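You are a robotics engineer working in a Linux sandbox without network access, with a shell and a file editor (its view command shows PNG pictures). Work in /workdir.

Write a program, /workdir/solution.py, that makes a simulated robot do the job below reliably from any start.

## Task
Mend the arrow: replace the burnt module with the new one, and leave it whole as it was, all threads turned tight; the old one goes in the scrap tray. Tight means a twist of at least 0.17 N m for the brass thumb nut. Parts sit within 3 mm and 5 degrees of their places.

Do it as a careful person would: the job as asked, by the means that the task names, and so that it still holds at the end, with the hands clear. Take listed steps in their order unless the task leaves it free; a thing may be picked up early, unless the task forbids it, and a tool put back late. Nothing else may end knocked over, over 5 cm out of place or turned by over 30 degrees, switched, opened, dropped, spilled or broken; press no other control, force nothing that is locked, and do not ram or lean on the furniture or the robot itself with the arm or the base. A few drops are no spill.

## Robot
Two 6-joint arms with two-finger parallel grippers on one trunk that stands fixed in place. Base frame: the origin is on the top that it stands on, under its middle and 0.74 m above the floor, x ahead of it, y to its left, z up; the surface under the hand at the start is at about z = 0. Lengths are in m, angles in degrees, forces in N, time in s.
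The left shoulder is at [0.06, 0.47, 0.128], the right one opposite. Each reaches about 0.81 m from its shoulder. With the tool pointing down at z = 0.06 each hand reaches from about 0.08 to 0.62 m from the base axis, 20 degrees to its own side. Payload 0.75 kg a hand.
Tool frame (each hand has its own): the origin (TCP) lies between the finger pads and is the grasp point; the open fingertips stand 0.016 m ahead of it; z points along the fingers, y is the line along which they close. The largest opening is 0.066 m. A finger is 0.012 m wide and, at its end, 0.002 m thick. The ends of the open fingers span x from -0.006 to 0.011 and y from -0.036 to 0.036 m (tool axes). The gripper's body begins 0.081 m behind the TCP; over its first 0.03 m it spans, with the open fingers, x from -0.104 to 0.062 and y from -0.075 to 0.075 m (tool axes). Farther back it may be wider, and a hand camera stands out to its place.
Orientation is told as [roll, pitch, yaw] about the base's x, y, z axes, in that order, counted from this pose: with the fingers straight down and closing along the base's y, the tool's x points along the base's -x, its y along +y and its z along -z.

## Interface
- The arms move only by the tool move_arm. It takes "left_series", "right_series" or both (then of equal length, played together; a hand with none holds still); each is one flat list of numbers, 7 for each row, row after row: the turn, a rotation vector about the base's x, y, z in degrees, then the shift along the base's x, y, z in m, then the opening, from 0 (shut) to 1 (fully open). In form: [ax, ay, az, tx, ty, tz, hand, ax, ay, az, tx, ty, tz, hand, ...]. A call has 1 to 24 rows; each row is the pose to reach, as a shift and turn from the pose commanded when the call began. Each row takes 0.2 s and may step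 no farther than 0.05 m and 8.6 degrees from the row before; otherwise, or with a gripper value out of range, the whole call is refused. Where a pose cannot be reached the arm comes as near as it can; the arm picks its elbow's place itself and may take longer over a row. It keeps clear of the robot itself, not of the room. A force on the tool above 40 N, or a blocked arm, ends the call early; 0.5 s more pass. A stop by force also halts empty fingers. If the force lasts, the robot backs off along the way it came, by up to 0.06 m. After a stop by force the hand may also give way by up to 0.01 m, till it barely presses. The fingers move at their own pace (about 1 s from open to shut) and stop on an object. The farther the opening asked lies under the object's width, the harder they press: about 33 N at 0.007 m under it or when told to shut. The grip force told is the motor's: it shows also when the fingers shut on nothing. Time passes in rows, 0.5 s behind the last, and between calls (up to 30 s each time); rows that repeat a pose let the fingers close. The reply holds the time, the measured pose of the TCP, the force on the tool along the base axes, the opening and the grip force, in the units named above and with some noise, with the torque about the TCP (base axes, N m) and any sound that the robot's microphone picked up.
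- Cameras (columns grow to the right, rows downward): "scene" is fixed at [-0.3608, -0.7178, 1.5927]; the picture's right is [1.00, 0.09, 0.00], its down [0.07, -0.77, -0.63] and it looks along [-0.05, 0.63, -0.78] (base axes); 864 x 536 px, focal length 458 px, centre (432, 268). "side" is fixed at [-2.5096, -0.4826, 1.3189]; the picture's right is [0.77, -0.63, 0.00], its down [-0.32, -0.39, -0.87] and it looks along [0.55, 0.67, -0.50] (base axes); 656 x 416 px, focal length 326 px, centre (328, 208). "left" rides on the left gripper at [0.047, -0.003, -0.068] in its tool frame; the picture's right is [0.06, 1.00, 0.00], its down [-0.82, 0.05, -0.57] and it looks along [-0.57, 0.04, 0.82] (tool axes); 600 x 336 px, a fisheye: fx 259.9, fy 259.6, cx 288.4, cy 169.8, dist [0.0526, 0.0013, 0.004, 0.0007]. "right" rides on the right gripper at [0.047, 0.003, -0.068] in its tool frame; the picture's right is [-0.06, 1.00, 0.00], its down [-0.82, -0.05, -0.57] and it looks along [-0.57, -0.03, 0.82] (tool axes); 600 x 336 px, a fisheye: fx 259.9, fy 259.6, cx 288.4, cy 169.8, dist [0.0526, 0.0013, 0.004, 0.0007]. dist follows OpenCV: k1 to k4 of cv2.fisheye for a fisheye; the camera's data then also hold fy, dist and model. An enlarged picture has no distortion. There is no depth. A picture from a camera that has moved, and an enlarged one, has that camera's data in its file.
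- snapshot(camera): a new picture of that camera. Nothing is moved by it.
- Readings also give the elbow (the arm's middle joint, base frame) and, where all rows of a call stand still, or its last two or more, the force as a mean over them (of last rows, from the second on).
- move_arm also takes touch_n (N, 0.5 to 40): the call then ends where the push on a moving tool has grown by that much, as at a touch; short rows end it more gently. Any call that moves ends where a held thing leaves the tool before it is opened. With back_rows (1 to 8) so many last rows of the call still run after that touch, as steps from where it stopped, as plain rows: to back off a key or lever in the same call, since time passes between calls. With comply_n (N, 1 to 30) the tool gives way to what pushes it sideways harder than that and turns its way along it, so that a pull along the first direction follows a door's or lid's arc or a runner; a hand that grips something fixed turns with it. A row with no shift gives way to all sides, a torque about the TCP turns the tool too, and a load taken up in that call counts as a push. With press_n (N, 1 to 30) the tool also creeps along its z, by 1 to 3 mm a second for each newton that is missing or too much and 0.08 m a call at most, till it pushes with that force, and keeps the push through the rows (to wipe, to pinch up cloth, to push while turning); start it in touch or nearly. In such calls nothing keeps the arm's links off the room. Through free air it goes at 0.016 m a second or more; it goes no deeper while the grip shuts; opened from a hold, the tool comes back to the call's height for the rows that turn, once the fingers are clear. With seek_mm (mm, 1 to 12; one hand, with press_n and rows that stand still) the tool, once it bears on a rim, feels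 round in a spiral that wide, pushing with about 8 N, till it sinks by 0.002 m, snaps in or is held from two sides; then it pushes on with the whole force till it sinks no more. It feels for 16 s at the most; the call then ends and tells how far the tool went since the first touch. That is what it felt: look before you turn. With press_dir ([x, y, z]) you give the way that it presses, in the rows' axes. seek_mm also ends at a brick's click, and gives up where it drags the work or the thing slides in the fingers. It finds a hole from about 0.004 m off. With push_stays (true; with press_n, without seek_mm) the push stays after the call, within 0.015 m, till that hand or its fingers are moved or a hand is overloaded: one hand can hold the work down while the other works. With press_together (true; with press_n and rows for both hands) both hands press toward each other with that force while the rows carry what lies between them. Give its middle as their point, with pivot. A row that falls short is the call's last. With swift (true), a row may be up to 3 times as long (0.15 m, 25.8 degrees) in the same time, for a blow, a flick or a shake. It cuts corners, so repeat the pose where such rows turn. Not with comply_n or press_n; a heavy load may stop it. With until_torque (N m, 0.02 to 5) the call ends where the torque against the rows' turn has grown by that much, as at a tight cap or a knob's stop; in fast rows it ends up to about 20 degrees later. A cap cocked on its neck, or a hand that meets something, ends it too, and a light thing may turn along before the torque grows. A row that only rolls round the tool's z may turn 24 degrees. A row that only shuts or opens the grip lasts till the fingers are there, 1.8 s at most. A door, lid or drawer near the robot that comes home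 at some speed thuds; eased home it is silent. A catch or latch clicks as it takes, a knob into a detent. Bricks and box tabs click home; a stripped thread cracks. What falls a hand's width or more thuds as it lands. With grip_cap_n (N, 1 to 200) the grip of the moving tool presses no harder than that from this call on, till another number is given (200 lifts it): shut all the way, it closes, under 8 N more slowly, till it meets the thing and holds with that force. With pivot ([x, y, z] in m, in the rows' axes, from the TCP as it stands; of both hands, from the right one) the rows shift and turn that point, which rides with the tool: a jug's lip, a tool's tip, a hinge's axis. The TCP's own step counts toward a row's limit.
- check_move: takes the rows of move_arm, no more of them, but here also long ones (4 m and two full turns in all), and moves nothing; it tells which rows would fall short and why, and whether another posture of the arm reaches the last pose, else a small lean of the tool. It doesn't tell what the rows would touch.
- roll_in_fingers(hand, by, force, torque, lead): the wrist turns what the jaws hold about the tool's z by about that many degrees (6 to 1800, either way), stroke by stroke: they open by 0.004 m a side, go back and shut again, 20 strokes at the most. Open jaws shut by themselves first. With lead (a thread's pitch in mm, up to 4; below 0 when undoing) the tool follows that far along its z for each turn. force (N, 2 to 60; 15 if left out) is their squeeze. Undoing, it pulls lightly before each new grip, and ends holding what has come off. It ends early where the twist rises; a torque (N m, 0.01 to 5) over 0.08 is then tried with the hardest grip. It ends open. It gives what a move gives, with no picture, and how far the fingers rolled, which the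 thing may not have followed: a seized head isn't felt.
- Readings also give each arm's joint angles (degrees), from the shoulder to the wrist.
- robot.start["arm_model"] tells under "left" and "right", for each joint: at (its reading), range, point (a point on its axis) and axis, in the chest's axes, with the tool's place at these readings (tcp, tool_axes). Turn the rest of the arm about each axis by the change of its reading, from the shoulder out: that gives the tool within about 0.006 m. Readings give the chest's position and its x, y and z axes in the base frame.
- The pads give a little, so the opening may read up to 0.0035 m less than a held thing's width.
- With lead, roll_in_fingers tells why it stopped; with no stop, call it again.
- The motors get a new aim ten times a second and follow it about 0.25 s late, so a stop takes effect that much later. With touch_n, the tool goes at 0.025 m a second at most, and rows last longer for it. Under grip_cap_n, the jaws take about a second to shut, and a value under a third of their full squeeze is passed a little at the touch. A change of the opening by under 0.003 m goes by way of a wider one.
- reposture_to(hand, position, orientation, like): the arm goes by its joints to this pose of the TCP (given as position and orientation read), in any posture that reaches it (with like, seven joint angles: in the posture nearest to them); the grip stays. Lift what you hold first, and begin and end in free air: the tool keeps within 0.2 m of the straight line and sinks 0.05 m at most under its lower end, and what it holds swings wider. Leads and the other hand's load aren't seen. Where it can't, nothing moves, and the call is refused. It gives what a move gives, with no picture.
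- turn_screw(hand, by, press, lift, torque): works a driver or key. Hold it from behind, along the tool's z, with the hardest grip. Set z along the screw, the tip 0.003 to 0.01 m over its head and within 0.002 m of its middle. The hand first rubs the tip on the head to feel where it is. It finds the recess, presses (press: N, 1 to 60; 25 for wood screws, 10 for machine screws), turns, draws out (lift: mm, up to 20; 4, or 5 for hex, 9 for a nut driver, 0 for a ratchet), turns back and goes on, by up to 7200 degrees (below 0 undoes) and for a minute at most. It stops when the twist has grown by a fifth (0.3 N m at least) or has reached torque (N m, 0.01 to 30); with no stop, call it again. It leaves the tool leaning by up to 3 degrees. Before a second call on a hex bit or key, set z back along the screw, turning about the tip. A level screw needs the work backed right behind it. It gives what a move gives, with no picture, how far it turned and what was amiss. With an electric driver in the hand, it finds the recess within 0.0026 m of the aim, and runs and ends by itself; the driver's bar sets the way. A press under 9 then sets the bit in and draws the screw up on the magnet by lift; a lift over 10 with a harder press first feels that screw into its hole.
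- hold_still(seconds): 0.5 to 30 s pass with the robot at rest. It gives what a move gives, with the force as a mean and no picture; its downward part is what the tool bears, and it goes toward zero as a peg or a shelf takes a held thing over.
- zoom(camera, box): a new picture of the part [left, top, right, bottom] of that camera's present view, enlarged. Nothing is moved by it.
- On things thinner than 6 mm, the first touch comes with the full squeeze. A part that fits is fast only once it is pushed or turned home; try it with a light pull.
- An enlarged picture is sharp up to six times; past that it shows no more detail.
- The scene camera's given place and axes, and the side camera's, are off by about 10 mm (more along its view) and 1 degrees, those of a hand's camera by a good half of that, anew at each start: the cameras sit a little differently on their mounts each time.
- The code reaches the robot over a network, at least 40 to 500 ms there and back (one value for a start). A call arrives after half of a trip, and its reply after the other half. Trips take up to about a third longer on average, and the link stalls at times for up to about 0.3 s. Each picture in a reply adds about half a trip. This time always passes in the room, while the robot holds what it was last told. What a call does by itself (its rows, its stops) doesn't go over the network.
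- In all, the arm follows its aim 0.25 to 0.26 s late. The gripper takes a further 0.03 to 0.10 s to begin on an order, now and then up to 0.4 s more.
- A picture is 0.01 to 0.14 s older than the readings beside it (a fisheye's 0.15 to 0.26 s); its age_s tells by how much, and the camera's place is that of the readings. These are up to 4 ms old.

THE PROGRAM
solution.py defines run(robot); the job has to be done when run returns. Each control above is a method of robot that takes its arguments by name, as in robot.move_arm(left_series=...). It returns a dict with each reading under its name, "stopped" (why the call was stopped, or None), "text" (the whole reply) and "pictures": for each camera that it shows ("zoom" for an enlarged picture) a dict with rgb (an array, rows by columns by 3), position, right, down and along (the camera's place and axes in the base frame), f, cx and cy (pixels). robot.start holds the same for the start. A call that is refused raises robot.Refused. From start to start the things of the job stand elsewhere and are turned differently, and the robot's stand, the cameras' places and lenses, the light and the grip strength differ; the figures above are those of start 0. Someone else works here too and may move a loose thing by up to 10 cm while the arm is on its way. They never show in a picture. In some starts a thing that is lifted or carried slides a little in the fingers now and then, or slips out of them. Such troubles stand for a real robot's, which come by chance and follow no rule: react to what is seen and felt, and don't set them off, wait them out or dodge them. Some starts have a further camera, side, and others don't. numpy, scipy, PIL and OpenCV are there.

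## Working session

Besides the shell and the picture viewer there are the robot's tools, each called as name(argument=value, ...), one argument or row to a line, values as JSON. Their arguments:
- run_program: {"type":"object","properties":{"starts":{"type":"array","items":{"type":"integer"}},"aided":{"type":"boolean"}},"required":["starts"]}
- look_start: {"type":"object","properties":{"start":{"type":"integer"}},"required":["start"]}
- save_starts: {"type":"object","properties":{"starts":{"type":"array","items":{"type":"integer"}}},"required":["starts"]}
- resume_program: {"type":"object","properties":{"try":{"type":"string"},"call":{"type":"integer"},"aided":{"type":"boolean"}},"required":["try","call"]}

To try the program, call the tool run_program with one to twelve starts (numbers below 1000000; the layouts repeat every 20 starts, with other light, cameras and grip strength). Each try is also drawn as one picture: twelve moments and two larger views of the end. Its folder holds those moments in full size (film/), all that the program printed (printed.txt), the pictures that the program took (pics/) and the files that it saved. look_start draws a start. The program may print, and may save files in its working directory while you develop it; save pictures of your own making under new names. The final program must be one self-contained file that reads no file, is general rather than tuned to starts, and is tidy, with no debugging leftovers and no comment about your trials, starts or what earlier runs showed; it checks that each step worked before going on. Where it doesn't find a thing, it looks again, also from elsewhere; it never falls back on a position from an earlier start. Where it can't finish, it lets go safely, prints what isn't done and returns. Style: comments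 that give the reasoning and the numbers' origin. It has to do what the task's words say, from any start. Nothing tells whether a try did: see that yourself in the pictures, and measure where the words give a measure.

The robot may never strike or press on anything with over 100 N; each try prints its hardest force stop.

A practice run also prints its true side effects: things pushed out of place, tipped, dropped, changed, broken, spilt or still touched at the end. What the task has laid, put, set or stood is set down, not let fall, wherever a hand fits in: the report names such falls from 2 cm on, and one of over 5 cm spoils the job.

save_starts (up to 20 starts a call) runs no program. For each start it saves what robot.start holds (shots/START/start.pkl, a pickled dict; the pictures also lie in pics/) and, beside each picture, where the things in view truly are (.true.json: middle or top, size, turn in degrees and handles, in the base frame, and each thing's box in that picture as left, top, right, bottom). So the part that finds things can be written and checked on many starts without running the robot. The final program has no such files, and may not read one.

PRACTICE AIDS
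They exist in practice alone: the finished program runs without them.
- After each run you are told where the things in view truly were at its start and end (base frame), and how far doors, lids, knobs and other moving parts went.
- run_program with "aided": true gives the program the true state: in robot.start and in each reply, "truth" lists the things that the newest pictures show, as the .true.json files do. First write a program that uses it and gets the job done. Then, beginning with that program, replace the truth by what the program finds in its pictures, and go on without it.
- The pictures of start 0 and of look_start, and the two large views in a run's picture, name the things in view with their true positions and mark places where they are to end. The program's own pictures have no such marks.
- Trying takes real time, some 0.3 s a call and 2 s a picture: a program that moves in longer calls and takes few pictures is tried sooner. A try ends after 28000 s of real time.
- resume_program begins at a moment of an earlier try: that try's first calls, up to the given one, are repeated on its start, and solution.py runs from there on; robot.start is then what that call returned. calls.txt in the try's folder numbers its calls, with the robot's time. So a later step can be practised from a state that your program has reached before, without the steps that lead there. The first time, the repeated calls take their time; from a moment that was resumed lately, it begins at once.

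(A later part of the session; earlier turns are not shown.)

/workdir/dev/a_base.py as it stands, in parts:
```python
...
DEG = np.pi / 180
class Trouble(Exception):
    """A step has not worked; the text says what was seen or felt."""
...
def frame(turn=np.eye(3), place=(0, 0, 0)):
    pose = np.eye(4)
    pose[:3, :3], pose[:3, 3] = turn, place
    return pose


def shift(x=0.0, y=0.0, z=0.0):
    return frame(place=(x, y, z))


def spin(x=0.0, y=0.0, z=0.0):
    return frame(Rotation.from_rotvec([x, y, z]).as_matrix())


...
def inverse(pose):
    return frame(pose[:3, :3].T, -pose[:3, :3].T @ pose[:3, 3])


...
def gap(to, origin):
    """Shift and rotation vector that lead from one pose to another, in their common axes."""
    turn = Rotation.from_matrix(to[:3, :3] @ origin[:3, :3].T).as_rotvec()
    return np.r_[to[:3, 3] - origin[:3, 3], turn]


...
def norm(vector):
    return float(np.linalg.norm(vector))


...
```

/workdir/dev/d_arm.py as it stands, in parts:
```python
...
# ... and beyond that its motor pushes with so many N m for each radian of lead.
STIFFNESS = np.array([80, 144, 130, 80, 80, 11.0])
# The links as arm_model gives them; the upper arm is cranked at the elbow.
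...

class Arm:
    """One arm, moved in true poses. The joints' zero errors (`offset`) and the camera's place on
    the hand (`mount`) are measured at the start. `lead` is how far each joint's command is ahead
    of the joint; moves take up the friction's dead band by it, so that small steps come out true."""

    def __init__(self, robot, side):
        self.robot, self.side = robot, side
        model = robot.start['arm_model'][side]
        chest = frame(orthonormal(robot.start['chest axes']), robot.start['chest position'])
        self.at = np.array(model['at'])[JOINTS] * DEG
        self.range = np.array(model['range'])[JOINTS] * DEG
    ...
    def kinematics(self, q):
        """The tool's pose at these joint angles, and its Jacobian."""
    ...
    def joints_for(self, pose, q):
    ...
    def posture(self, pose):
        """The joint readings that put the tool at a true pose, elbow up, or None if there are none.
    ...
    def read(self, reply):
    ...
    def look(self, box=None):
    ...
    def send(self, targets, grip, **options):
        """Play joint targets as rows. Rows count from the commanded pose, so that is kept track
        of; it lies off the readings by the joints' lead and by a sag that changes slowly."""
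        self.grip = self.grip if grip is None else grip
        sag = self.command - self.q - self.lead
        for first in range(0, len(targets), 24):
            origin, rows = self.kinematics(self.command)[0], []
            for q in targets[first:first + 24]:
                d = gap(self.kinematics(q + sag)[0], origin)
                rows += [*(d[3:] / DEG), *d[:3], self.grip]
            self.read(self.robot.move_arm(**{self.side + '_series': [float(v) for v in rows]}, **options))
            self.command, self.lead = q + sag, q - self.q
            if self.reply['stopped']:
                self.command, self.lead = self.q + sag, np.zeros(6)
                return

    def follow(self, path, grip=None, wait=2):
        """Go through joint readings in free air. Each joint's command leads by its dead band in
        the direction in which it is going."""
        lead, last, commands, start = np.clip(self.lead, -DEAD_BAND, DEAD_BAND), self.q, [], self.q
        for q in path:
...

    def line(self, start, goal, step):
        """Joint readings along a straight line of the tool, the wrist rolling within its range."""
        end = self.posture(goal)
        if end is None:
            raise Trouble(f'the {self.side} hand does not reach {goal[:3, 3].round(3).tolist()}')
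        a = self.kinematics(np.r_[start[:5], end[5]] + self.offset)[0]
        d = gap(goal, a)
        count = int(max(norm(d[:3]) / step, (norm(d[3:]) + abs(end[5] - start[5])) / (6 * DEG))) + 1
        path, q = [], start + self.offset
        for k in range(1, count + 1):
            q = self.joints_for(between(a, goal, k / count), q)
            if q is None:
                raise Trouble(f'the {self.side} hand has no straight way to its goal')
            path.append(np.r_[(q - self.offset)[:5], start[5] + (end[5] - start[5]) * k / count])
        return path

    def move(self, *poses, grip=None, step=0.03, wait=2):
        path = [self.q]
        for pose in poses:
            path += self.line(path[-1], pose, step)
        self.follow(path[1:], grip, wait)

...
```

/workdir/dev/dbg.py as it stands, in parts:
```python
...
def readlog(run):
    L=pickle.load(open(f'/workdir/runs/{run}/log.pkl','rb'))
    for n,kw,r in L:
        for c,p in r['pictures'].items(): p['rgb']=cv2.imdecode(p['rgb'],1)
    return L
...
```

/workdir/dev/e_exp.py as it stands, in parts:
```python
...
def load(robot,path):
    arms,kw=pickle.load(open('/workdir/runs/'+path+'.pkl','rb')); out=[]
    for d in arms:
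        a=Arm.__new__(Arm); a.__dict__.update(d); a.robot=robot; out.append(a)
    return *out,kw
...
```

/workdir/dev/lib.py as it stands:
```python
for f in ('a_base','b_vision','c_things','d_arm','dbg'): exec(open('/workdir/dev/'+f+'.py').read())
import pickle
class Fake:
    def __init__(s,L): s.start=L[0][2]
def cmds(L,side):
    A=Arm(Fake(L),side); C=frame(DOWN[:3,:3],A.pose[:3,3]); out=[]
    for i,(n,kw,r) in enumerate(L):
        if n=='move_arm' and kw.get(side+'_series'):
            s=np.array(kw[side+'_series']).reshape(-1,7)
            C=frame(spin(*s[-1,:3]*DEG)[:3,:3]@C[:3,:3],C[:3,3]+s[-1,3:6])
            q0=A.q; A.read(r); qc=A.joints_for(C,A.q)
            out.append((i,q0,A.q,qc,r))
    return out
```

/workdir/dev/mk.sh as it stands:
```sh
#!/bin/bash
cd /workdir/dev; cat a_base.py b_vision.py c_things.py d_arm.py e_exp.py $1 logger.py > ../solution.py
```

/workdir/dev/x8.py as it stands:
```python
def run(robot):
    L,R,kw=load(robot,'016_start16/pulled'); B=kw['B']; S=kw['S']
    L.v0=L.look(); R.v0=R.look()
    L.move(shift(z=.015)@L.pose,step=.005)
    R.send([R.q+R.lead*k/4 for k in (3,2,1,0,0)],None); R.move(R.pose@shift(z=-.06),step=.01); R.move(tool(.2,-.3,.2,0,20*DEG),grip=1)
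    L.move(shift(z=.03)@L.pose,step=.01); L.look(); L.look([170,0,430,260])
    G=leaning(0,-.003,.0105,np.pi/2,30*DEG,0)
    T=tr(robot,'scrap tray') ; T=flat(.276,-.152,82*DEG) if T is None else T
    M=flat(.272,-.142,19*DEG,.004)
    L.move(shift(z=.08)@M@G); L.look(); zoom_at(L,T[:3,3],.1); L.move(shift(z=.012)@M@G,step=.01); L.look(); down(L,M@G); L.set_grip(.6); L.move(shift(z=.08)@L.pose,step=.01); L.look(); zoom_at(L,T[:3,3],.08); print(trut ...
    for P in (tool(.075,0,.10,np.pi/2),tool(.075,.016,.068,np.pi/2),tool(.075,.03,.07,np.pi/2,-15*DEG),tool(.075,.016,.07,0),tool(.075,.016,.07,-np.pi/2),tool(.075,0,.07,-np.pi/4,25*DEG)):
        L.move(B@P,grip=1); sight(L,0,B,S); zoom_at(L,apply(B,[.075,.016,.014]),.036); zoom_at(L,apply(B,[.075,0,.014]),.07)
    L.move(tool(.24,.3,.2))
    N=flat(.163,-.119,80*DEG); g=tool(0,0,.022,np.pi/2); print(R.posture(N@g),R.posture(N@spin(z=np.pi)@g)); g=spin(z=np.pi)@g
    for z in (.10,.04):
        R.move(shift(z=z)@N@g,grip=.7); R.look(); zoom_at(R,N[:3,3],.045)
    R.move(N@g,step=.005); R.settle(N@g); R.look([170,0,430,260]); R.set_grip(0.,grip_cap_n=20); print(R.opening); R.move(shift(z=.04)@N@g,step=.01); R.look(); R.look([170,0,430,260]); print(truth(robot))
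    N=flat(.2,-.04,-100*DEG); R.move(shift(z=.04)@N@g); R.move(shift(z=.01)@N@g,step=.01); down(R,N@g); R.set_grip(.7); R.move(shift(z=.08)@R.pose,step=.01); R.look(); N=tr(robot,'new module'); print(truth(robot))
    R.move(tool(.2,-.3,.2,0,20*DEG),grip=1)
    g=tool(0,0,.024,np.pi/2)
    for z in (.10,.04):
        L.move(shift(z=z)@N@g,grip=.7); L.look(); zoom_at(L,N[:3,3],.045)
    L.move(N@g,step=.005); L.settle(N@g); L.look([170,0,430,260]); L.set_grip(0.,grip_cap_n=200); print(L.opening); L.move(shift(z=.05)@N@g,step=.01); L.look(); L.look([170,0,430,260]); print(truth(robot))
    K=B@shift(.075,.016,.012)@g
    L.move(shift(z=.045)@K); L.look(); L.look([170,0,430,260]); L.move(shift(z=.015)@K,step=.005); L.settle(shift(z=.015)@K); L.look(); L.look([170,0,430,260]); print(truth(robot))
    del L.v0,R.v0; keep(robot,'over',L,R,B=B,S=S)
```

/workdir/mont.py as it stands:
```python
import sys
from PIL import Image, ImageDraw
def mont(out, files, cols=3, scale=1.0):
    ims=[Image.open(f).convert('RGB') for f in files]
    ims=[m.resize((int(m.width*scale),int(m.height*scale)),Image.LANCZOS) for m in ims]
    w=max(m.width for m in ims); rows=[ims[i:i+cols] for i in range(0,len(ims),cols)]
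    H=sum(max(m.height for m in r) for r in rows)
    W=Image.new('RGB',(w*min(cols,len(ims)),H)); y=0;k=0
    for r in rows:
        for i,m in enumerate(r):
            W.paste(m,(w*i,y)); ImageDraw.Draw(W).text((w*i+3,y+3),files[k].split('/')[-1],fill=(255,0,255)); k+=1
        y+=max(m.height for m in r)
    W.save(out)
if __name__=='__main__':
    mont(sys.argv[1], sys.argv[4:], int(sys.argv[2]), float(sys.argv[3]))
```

resume_program(
  try="016_start16",
  call=212,
  aided=true,
)

```text
start 16: the program crashed; ended at 360 s after 5 calls; force stops 0; side effects: arrow burnt is still touched; picture: runs/017_start16/film.png
truly, at the start (base frame, m): arrow sign board middle [0.227, 0.157, 0.024], turned -63.0 degrees; grey hood middle [0.261, 0.09, 0.026], turned -63.0 degrees; new module middle [0.163, -0.119, 0.01], turned 80.0 degrees; brass thumb nut middle [0.239, 0.079, 0.047], turned -63.0 degrees; scrap tray top [0.276, -0.152, 0.004], turned 82.0 degrees; scrap tray middle [0.276, -0.152, 0.012], turned 82.0 degrees; arrow sign leaflet middle [0.571, -0.008, 0.133], turned -90.0 degrees; yellow neon reel middle [0.545, 0.405, 0.018], turned -138.0 degrees; blue neon vee middle [0.294, -0.315, 0.008], turned -86.0 degrees; orange neon curl middle [0.391, -0.34, 0.008], turned -98.0 degrees; long blue neon stroke middle [0.195, -0.315, 0.008], turned -93.0 degrees
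truly, at the end (base frame, m): arrow sign board middle [0.227, 0.157, 0.024], turned -63.0 degrees; grey hood middle [0.364, 0.267, 0.014], turned -67.0 degrees; new module middle [0.163, -0.119, 0.01], turned 80.0 degrees; brass thumb nut middle [0.355, 0.165, 0.007], turned -36.0 degrees; burnt module middle [0.278, 0.095, 0.045], turned -63.0 degrees; scrap tray top [0.276, -0.152, 0.004], turned 82.0 degrees; scrap tray middle [0.276, -0.152, 0.012], turned 82.0 degrees; arrow sign leaflet middle [0.571, -0.008, 0.133], turned -90.0 degrees; blue neon vee middle [0.294, -0.315, 0.008], turned -86.0 degrees; long blue neon stroke middle [0.195, -0.315, 0.008], turned -93.0 degrees; yellow neon reel middle [0.545, 0.405, 0.018], turned -138.0 degrees; orange neon curl middle [0.391, -0.34, 0.008], turned -98.0 degrees
Traceback (most recent call last):
  File "solution.py", line 752, in run
    try: _run(r)
         ~~~~^^^
  File "solution.py", line 712, in run
    R.send([R.q+R.lead*k/4 for k in (3,2,1,0,0)],None); R.move(R.pose@shift(z=-.06),step=.01); R.move(tool(.2,-.3,.2,0,20*DEG),grip=1)
                                                        ~~~~~~^^^^^^^^^^^^^^^^^^^^^^^^^^^^^^^
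  File "solution.py", line 595, in move
    self.follow(path[1:], grip, wait)
    ~~~~~~~~~~~^^^^^^^^^^^^^^^^^^^^^^
  File "solution.py", line 568, in follow
    self.send(commands + commands[-1:] * wait, grip)
    ~~~~~~~~~^^^^^^^^^^^^^^^^^^^^^^^^^^^^^^^^^^^^^^^
  File "solution.py", line 554, in send
    self.read(self.robot.move_arm(**{self.side + '_series': [float(v) for v in rows]}, **options))
              ~~~~~~~~~~~~~~~~~~~^^^^^^^^^^^^^^^^^^^^^^^^^^^^^^^^^^^^^^^^^^^^^^^^^^^^^^^^^^^^^^^^
  File "solution.py", line 745, in g
    r=f(**kw); s.log.append((n,kw,s._pack(r))); return r
Refused: row 1 steps farther than a row can; nothing moved
```

```bash
cd /workdir/dev; cat > t16.py <<'EOF'
exec(open('lib.py').read()); exec(open('e_exp.py').read())
def reg(run,ck,side,i0,i1):
    Lg=readlog(run); L,R,kw=load(None,ck[0]); A=L if side=='left' else R
    C=A.kinematics(A.command)[0]; cmd=A.command.copy(); X=[];Y=[]
    for i,(n,k,r) in enumerate(Lg):
        if n!='move_arm' or i<=ck[1] or side+'_series' not in k: continue
        A.read(r); s=np.array(k[side+'_series']).reshape(-1,7); C=frame(spin(*s[-1,:3]*DEG)[:3,:3]@C[:3,:3],C[:3,3]+s[-1,3:6]); cmd=A.joints_for(C,cmd)
        J=A.kinematics(A.q)[1]; tau=-J.T@np.r_[A.force,A.torque]
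        if i0<=i<=i1: print(i,'lead',(cmd-A.q)/DEG,'tau',tau); X.append(cmd-A.q); Y.append(tau)
    X=np.array(X);Y=np.array(Y); print([round(np.polyfit(X[:,j],Y[:,j],1)[0]) for j in range(6)])
reg('016_start16',('015_start16/both',0),'right',8,22)
reg('016_start16',('016_start16/held',34),'left',35,44)
EOF
python3 t16.py
python3 - <<'EOF'
s=open('/workdir/dev/d_arm.py').read()
a=s.index("    def line(self"); b=s.index("    def move(self")
s=s[:a]+'''    def line(self, start, goal, step):
        """Joint readings that take the tool's origin along a straight line. The wrist's joints turn
        evenly on the way, so they stay within their ranges and off the stretched wrist."""
        end = self.posture(goal)
        if end is None:
            raise Trouble(f'the {self.side} hand does not reach {goal[:3, 3].round(3).tolist()}')
        a, b = self.kinematics(start + self.offset)[0][:3, 3], goal[:3, 3]
        count = int(max(norm(b - a) / step, abs(end - start).max() / (7 * DEG))) + 1
        path = []
        for k in range(1, count + 1):
            q = start + (end - start) * k / count
            for _ in range(4):
                pose, jacobian = self.kinematics(q + self.offset)
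                q[:3] += np.linalg.solve(jacobian[:3, :3], a + (b - a) * k / count - pose[:3, 3])
            path.append(q)
        return path

'''+s[b:]
a=s.index("        for first in range(0, len(targets), 24):")
s=s[:a]+'''        ends, targets = [self.q + self.lead] + list(targets), []
        for a, b in zip(ends, ends[1:]):        # a row may go 0.05 m and 8.6 degrees, a pure roll 24
            d = gap(self.kinematics(b + sag)[0], self.kinematics(a + sag)[0])
            turn = max(norm(d[3:]), abs(b - a).max()) / (7.5 * DEG if abs(b - a)[:5].any() else 21 * DEG)
            count = int(max(norm(d[:3]) / 0.045, turn)) + 1
            targets += [a + (b - a) * k / count for k in range(1, count + 1)]
'''+s[a:]
s=s.replace("abs(b - a)[:5].any()","abs(b - a)[:5].max() > 1e-9")
open('/workdir/dev/d_arm.py','w').write(s)
s=open('/workdir/dev/x8.py').read()
s=s.replace("R.move(R.pose@shift(z=-.06),step=.01)","R.move(B@shift(.02,0,.03)@inverse(B)@R.pose,step=.01)")
open('/workdir/dev/x8.py','w').write(s)
EOF
./mk.sh x8.py
```

```text
8 lead [ 0.68  1.48  0.73 -0.31 -1.84  1.18] tau [0.41 3.92 2.36 0.11 0.63 0.11]
9 lead [ 0.66  2.14  1.13 -0.15 -1.45  1.01] tau [ 0.45  6.64  4.57 -0.    1.48  0.06]
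10 lead [ 0.68  2.84  1.4  -0.29 -0.86  1.2 ] tau [ 0.27  8.52  6.76 -0.08  2.57  0.07]
11 lead [ 0.68  3.47  1.87 -0.31 -0.6   1.21] tau [ 0.18 11.38  8.06  0.    2.76  0.19]
12 lead [ 0.69  4.1   2.36 -0.25 -0.36  1.34] tau [ 0.48 13.54 10.34 -0.01  3.5   0.21]
13 lead [ 0.77  4.79  2.73 -0.64 -0.01  1.74] tau [ 0.37 18.04 13.74 -0.1   4.57  0.21]
14 lead [ 0.74  5.44  3.18 -0.37  0.27  1.57] tau [ 0.24 19.46 14.5  -0.09  4.86  0.26]
15 lead [0.68 6.08 3.64 0.17 0.56 1.24] tau [ 0.49 21.57 15.79  0.04  5.38  0.37]
[-52, 227, 270, 10, 115, 11]
35 lead [-0.25  0.19 -1.68  0.3   0.8   0.09] tau [-0.12 -0.09 -0.73  0.1  -0.36 -0.05]
37 lead [-0.25  0.   -1.74  0.36  0.82  0.08] tau [-0.49 -0.65 -1.3   0.31 -0.53  0.05]
38 lead [-0.25 -0.15 -1.83  0.42  0.84  0.07] tau [-0.47 -1.32 -1.34  0.31 -0.28  0.01]
39 lead [-0.22 -0.26 -1.85  0.42  0.7   0.04] tau [-0.41 -1.54 -1.73  0.55 -0.53  0.07]
40 lead [-0.22 -0.43 -1.95  0.48  0.74  0.04] tau [ 0.35 -0.9  -0.17  0.14  0.27 -0.02]
41 lead [-0.2  -0.56 -2.07  0.52  0.8  -0.03] tau [ 0.28 -1.43 -0.32  0.27  0.49  0.05]
42 lead [-0.23 -0.69 -2.15  0.67  0.84 -0.12] tau [ 0.74 -1.59  0.29  0.28  0.94  0.03]
43 lead [-0.24 -0.85 -2.18  0.77  0.78 -0.08] tau [ 0.25 -2.23 -1.34  0.62  0.23  0.04]
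44 lead [-0.2  -0.44 -2.24  0.47  1.15 -0.08] tau [ 0.4  -1.38  0.12  0.3   0.9  -0.02]
[649, 92, -111, 35, 143, -4]
```

resume_program(
  try="016_start16",
  call=212,
  aided=true,
)

```text
start 16: the program crashed; ended at 363 s after 6 calls; force stops 1, the hardest at 40 N; side effects: arrow burnt is still touched; picture: runs/018_start16/film.png
truly, at the start (base frame, m): arrow sign board middle [0.227, 0.157, 0.024], turned -63.0 degrees; grey hood middle [0.261, 0.09, 0.026], turned -63.0 degrees; new module middle [0.163, -0.119, 0.01], turned 80.0 degrees; brass thumb nut middle [0.239, 0.079, 0.047], turned -63.0 degrees; scrap tray top [0.276, -0.152, 0.004], turned 82.0 degrees; scrap tray middle [0.276, -0.152, 0.012], turned 82.0 degrees; arrow sign leaflet middle [0.571, -0.008, 0.133], turned -90.0 degrees; yellow neon reel middle [0.545, 0.405, 0.018], turned -138.0 degrees; blue neon vee middle [0.294, -0.315, 0.008], turned -86.0 degrees; orange neon curl middle [0.391, -0.34, 0.008], turned -98.0 degrees; long blue neon stroke middle [0.195, -0.315, 0.008], turned -93.0 degrees
truly, at the end (base frame, m): arrow sign board middle [0.227, 0.157, 0.024], turned -63.0 degrees; grey hood middle [0.364, 0.267, 0.014], turned -67.0 degrees; new module middle [0.163, -0.119, 0.01], turned 80.0 degrees; brass thumb nut middle [0.355, 0.165, 0.007], turned -36.0 degrees; burnt module middle [0.29, 0.095, 0.059], turned -61.0 degrees; scrap tray top [0.276, -0.152, 0.004], turned 82.0 degrees; scrap tray middle [0.276, -0.152, 0.012], turned 82.0 degrees; arrow sign leaflet middle [0.571, -0.008, 0.133], turned -90.0 degrees; yellow neon reel middle [0.545, 0.405, 0.018], turned -138.0 degrees; blue neon vee middle [0.294, -0.315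, 0.008], turned -86.0 degrees; long blue neon stroke middle [0.195, -0.315, 0.008], turned -93.0 degrees
Traceback (most recent call last):
  File "solution.py", line 759, in run
    try: _run(r)
         ~~~~^^^
  File "solution.py", line 719, in run
    R.send([R.q+R.lead*k/4 for k in (3,2,1,0,0)],None); R.move(B@shift(.02,0,.03)@inverse(B)@R.pose,step=.01); R.move(tool(.2,-.3,.2,0,20*DEG),grip=1)
                                                                                                               ~~~~~~^^^^^^^^^^^^^^^^^^^^^^^^^^^^^^^^^
  File "solution.py", line 602, in move
    self.follow(path[1:], grip, wait)
    ~~~~~~~~~~~^^^^^^^^^^^^^^^^^^^^^^
  File "solution.py", line 576, in follow
    raise Trouble(f'the {self.side} arm was stopped: {self.reply["stopped"]}')
<run_path>.Trouble: the right arm was stopped: stopped in row 3 (right hand): the force on the tool passed its limit at 40 N (the readings are from after the stop); the commanded pose is now the measured one
```

```bash
cd /workdir/dev; python3 - <<'EOF'
s=open('d_arm.py').read()
s=s.replace("STIFFNESS = np.array([80, 144, 130, 80, 80, 11.0])","STIFFNESS = np.array([100, 190, 240, 100, 100, 11.0])")
s=s.replace('''            if self.reply['stopped']:
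                self.command, self.lead = self.q + sag, np.zeros(6)
                return
''','''            if self.reply['stopped']:
                # The command is left where the tool is: on the rows' line, or (at an overload) as read.
                line = np.vstack([np.linspace(a, b, 8) for a, b in zip([began] + targets, targets)])
                misses = [norm(gap(self.kinematics(q)[0], self.kinematics(self.q)[0]) * LEVERS) for q in line]
                self.command = line[np.argmin(misses)] + sag if 'line' in self.reply['stopped'] else self.q
                self.lead = self.command - sag - self.q
                return
''').replace("ends, targets = [self.q + self.lead] + list(targets), []","began = self.q + self.lead\n        ends, targets = [began] + list(targets), []")
s=s.replace("\n\nclass Arm:","LEVERS = np.array([1, 1, 1, 0.05, 0.05, 0.05])      # weighs a turn against a shift\n\n\nclass Arm:",1)
open('d_arm.py','w').write(s)
s=open('x8.py').read()
s=s.replace("L.move(shift(z=.015)@L.pose,step=.005)","L.move(shift(z=.015)@L.pose,step=.005); L.move(B@shift(-.03,.02,.02)@inverse(B)@L.pose,B@shift(-.14,.03,.04)@inverse(B)@L.pose)").replace("    L.move(shift(z=.03)@L.pose,step=.01); L.look()","    L.look()")
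open('x8.py','w').write(s)
EOF
./mk.sh x8.py
```

```text
(no output)
```

resume_program(
  try="016_start16",
  call=212,
  aided=true,
)

```text
start 16: the program ran to its end; ended at 525 s after 112 calls; force stops 0; side effects: none; picture: runs/019_start16/film.png
truly, at the start (base frame, m): arrow sign board middle [0.227, 0.157, 0.024], turned -63.0 degrees; grey hood middle [0.261, 0.09, 0.026], turned -63.0 degrees; new module middle [0.163, -0.119, 0.01], turned 80.0 degrees; brass thumb nut middle [0.239, 0.079, 0.047], turned -63.0 degrees; scrap tray top [0.276, -0.152, 0.004], turned 82.0 degrees; scrap tray middle [0.276, -0.152, 0.012], turned 82.0 degrees; arrow sign leaflet middle [0.571, -0.008, 0.133], turned -90.0 degrees; yellow neon reel middle [0.545, 0.405, 0.018], turned -138.0 degrees; blue neon vee middle [0.294, -0.315, 0.008], turned -86.0 degrees; orange neon curl middle [0.391, -0.34, 0.008], turned -98.0 degrees; long blue neon stroke middle [0.195, -0.315, 0.008], turned -93.0 degrees
truly, at the end (base frame, m): arrow sign board middle [0.227, 0.157, 0.024], turned -63.0 degrees; grey hood middle [0.364, 0.267, 0.014], turned -67.0 degrees; new module middle [0.15, -0.062, 0.012], turned -103.0 degrees; brass thumb nut middle [0.355, 0.165, 0.007], turned -36.0 degrees; burnt module middle [0.271, -0.143, 0.014], turned 19.0 degrees; scrap tray top [0.276, -0.152, 0.004], turned 82.0 degrees; long blue neon stroke middle [0.195, -0.315, 0.008], turned -93.0 degrees; blue neon vee middle [0.294, -0.315, 0.008], turned -86.0 degrees; scrap tray middle [0.276, -0.152, 0.012], turned 82.0 degrees; orange neon curl middle [0.391, -0.34, 0.008], turned -98.0 degrees; arrow sign leaflet middle [0.571, -0.008, 0.133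], turned -90.0 degrees; marked clear plate middle [0.27, -0.53, 0.005], turned -90.0 degrees; yellow neon reel middle [0.545, 0.405, 0.018], turned -138.0 degrees
down True [ 0.25 -0.19  1.58 -0.37 -0.16 -0.02] None
[(' board', [0.227, 0.157, 0.024], -63.0, 0), ('y hood', [0.364, 0.267, 0.014], -67.0, 0), ('module', [0.163, -0.119, 0.01], 80.0, 0), ('mb nut', [0.355, 0.165, 0.007], -36.0, 0), ('module', [0.271, -0.143, 0.014], 19.0, 0)]
sight 0 0.94 180 [ 0.96  1.34  0.58  0.11 -0.02 -0.21]
sight 0 0.9 122 [ 1.06  0.82  0.59  0.03  0.01 -0.12]
sight 0 0.95 138 [ 0.75  0.88  0.86 -0.15  0.2  -0.06]
sight 0 1.0 75 [ 1.5   0.92  0.32  0.06 -0.17 -0.13]
sight 0 0.95 135 [ 1.08  0.22 -0.4  -0.25 -0.23 -0.23]
sight 0 0.98 129 [ 1.5   0.74 -0.15 -0.34 -0.36 -0.22]
[ 1.24  0.22  2.01  0.11  0.94 -1.68] [1.24 0.22 2.01 0.11 0.94 1.46]
0.0182
[(' board', [0.227, 0.157, 0.024], -63.0, 0), ('y hood', [0.364, 0.267, 0.014], -67.0, 0), ('module', [0.156, -0.104, 0.043], 147.0, 89), ('mb nut', [0.355, 0.165, 0.007], -36.0, 0), ('module', [0.271, -0.143, 0.014], 19.0, 0)]
down True [ 2.26  2.54  2.74  2.6  -0.99  1.6 ] None
[(' board', [0.227, 0.157, 0.024], -63.0, 0), ('y hood', [0.364, 0.267, 0.014], -67.0, 0), ('module', [0.202, -0.039, 0.012], -98.0, 90), ('mb nut', [0.355, 0.165, 0.007], -36.0, 0), ('module', [0.271, -0.143, 0.014], 19.0, 0)]
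0.0
[(' board', [0.227, 0.157, 0.024], -63.0, 0), ('y hood', [0.364, 0.267, 0.014], -67.0, 0), ('module', [0.15, -0.062, 0.012], -103.0, 90), ('mb nut', [0.355, 0.165, 0.007], -36.0, 0), ('module', [0.271, -0.143, 0.014], 19.0, 0)]
[(' board', [0.227, 0.157, 0.024], -63.0, 0), ('y hood', [0.364, 0.267, 0.014], -67.0, 0), ('module', [0.15, -0.062, 0.012], -103.0, 90), ('mb nut', [0.355, 0.165, 0.007], -36.0, 0), ('module', [0.271, -0.143, 0.014], 19.0, 0)]
CHECKPOINT over call 112
```

```bash
cd /workdir; ls runs/019_start16/pics/*.png | xargs -n1 basename | tr '\n' ' '; python3 mont.py pics/m.png 4 0.7 $(ls runs/019_start16/pics/*.png | tail -22 | head -16)
```

```text
256_left.png 257_left.png 258_right.png 265_left.png 266_zoom.png 269_left.png 270_zoom.png 272_left.png 276_left.png 277_zoom.png 280_left.png 281_zoom.png 283_zoom.png 285_left.png 286_zoom.png 287_zoom.png 289_left.png 290_zoom.png 291_zoom.png 293_left.png 294_zoom.png 295_zoom.png 297_left.png 298_zoom.png 299_zoom.png 301_left.png 302_zoom.png 304_zoom.png 308_right.png 309_zoom.png 311_right.png 312_zoom.png 321_zoom.png 324_right.png 325_zoom.png 333_right.png 337_left.png 338_zoom.png 340_left.png 341_zoom.png 354_zoom.png 357_left.png 358_zoom.png 360_left.png 361_zoom.png 374_left.png 375_zoom.png 
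```

View /workdir/pics/m.png

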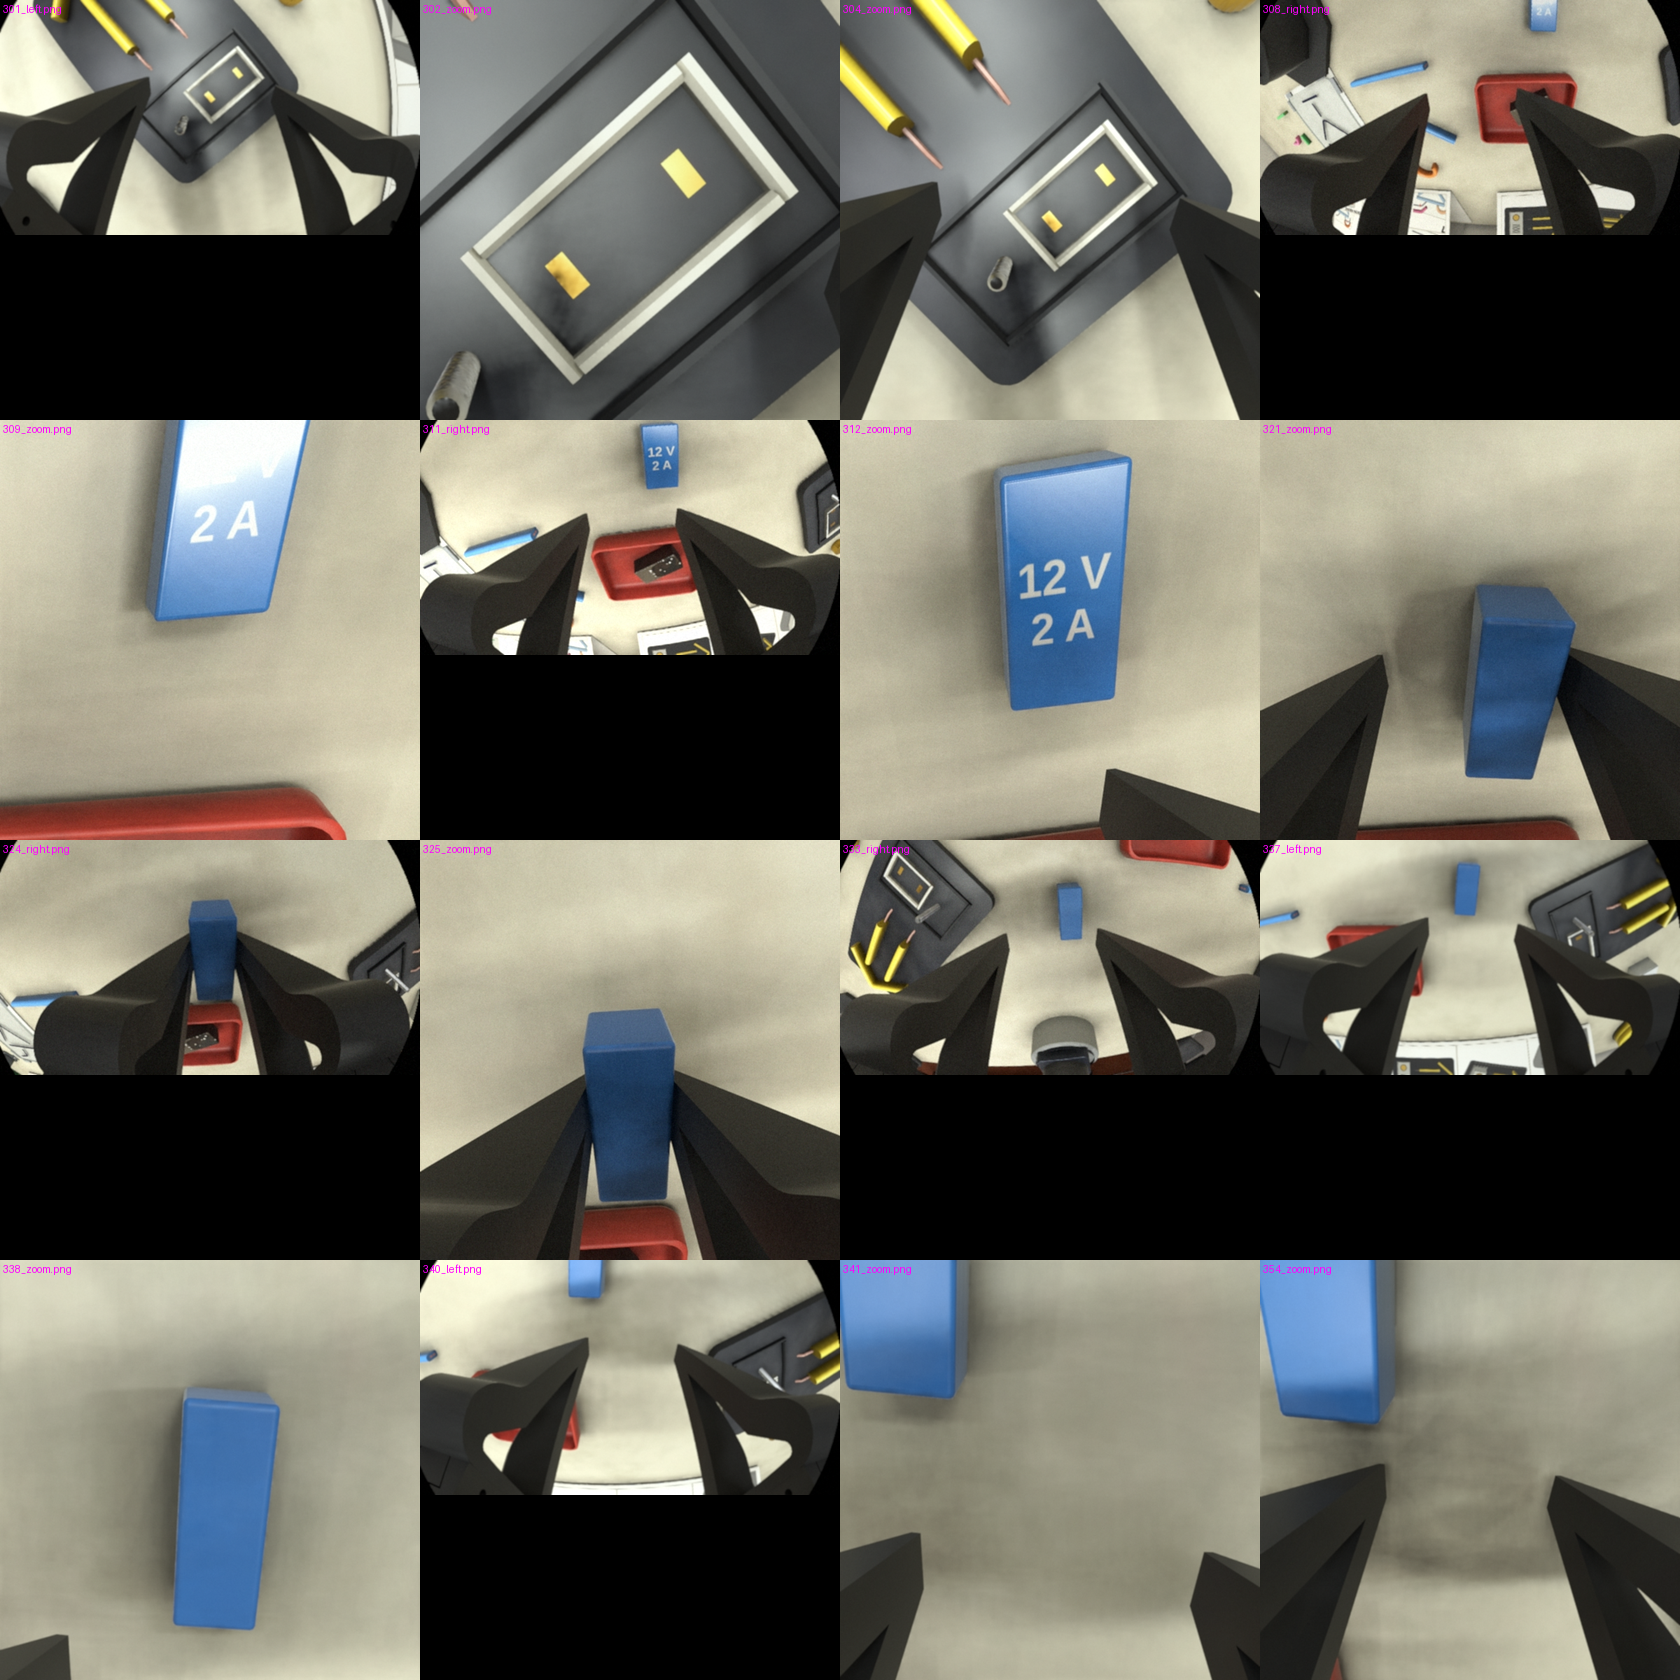

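```bash
cd /workdir; P=runs/019_start16/pics; python3 mont.py pics/m.png 3 1 $P/281_zoom.png $P/286_zoom.png $P/290_zoom.png $P/294_zoom.png $P/298_zoom.png $P/295_zoom.png
```

```text
(no output)
```

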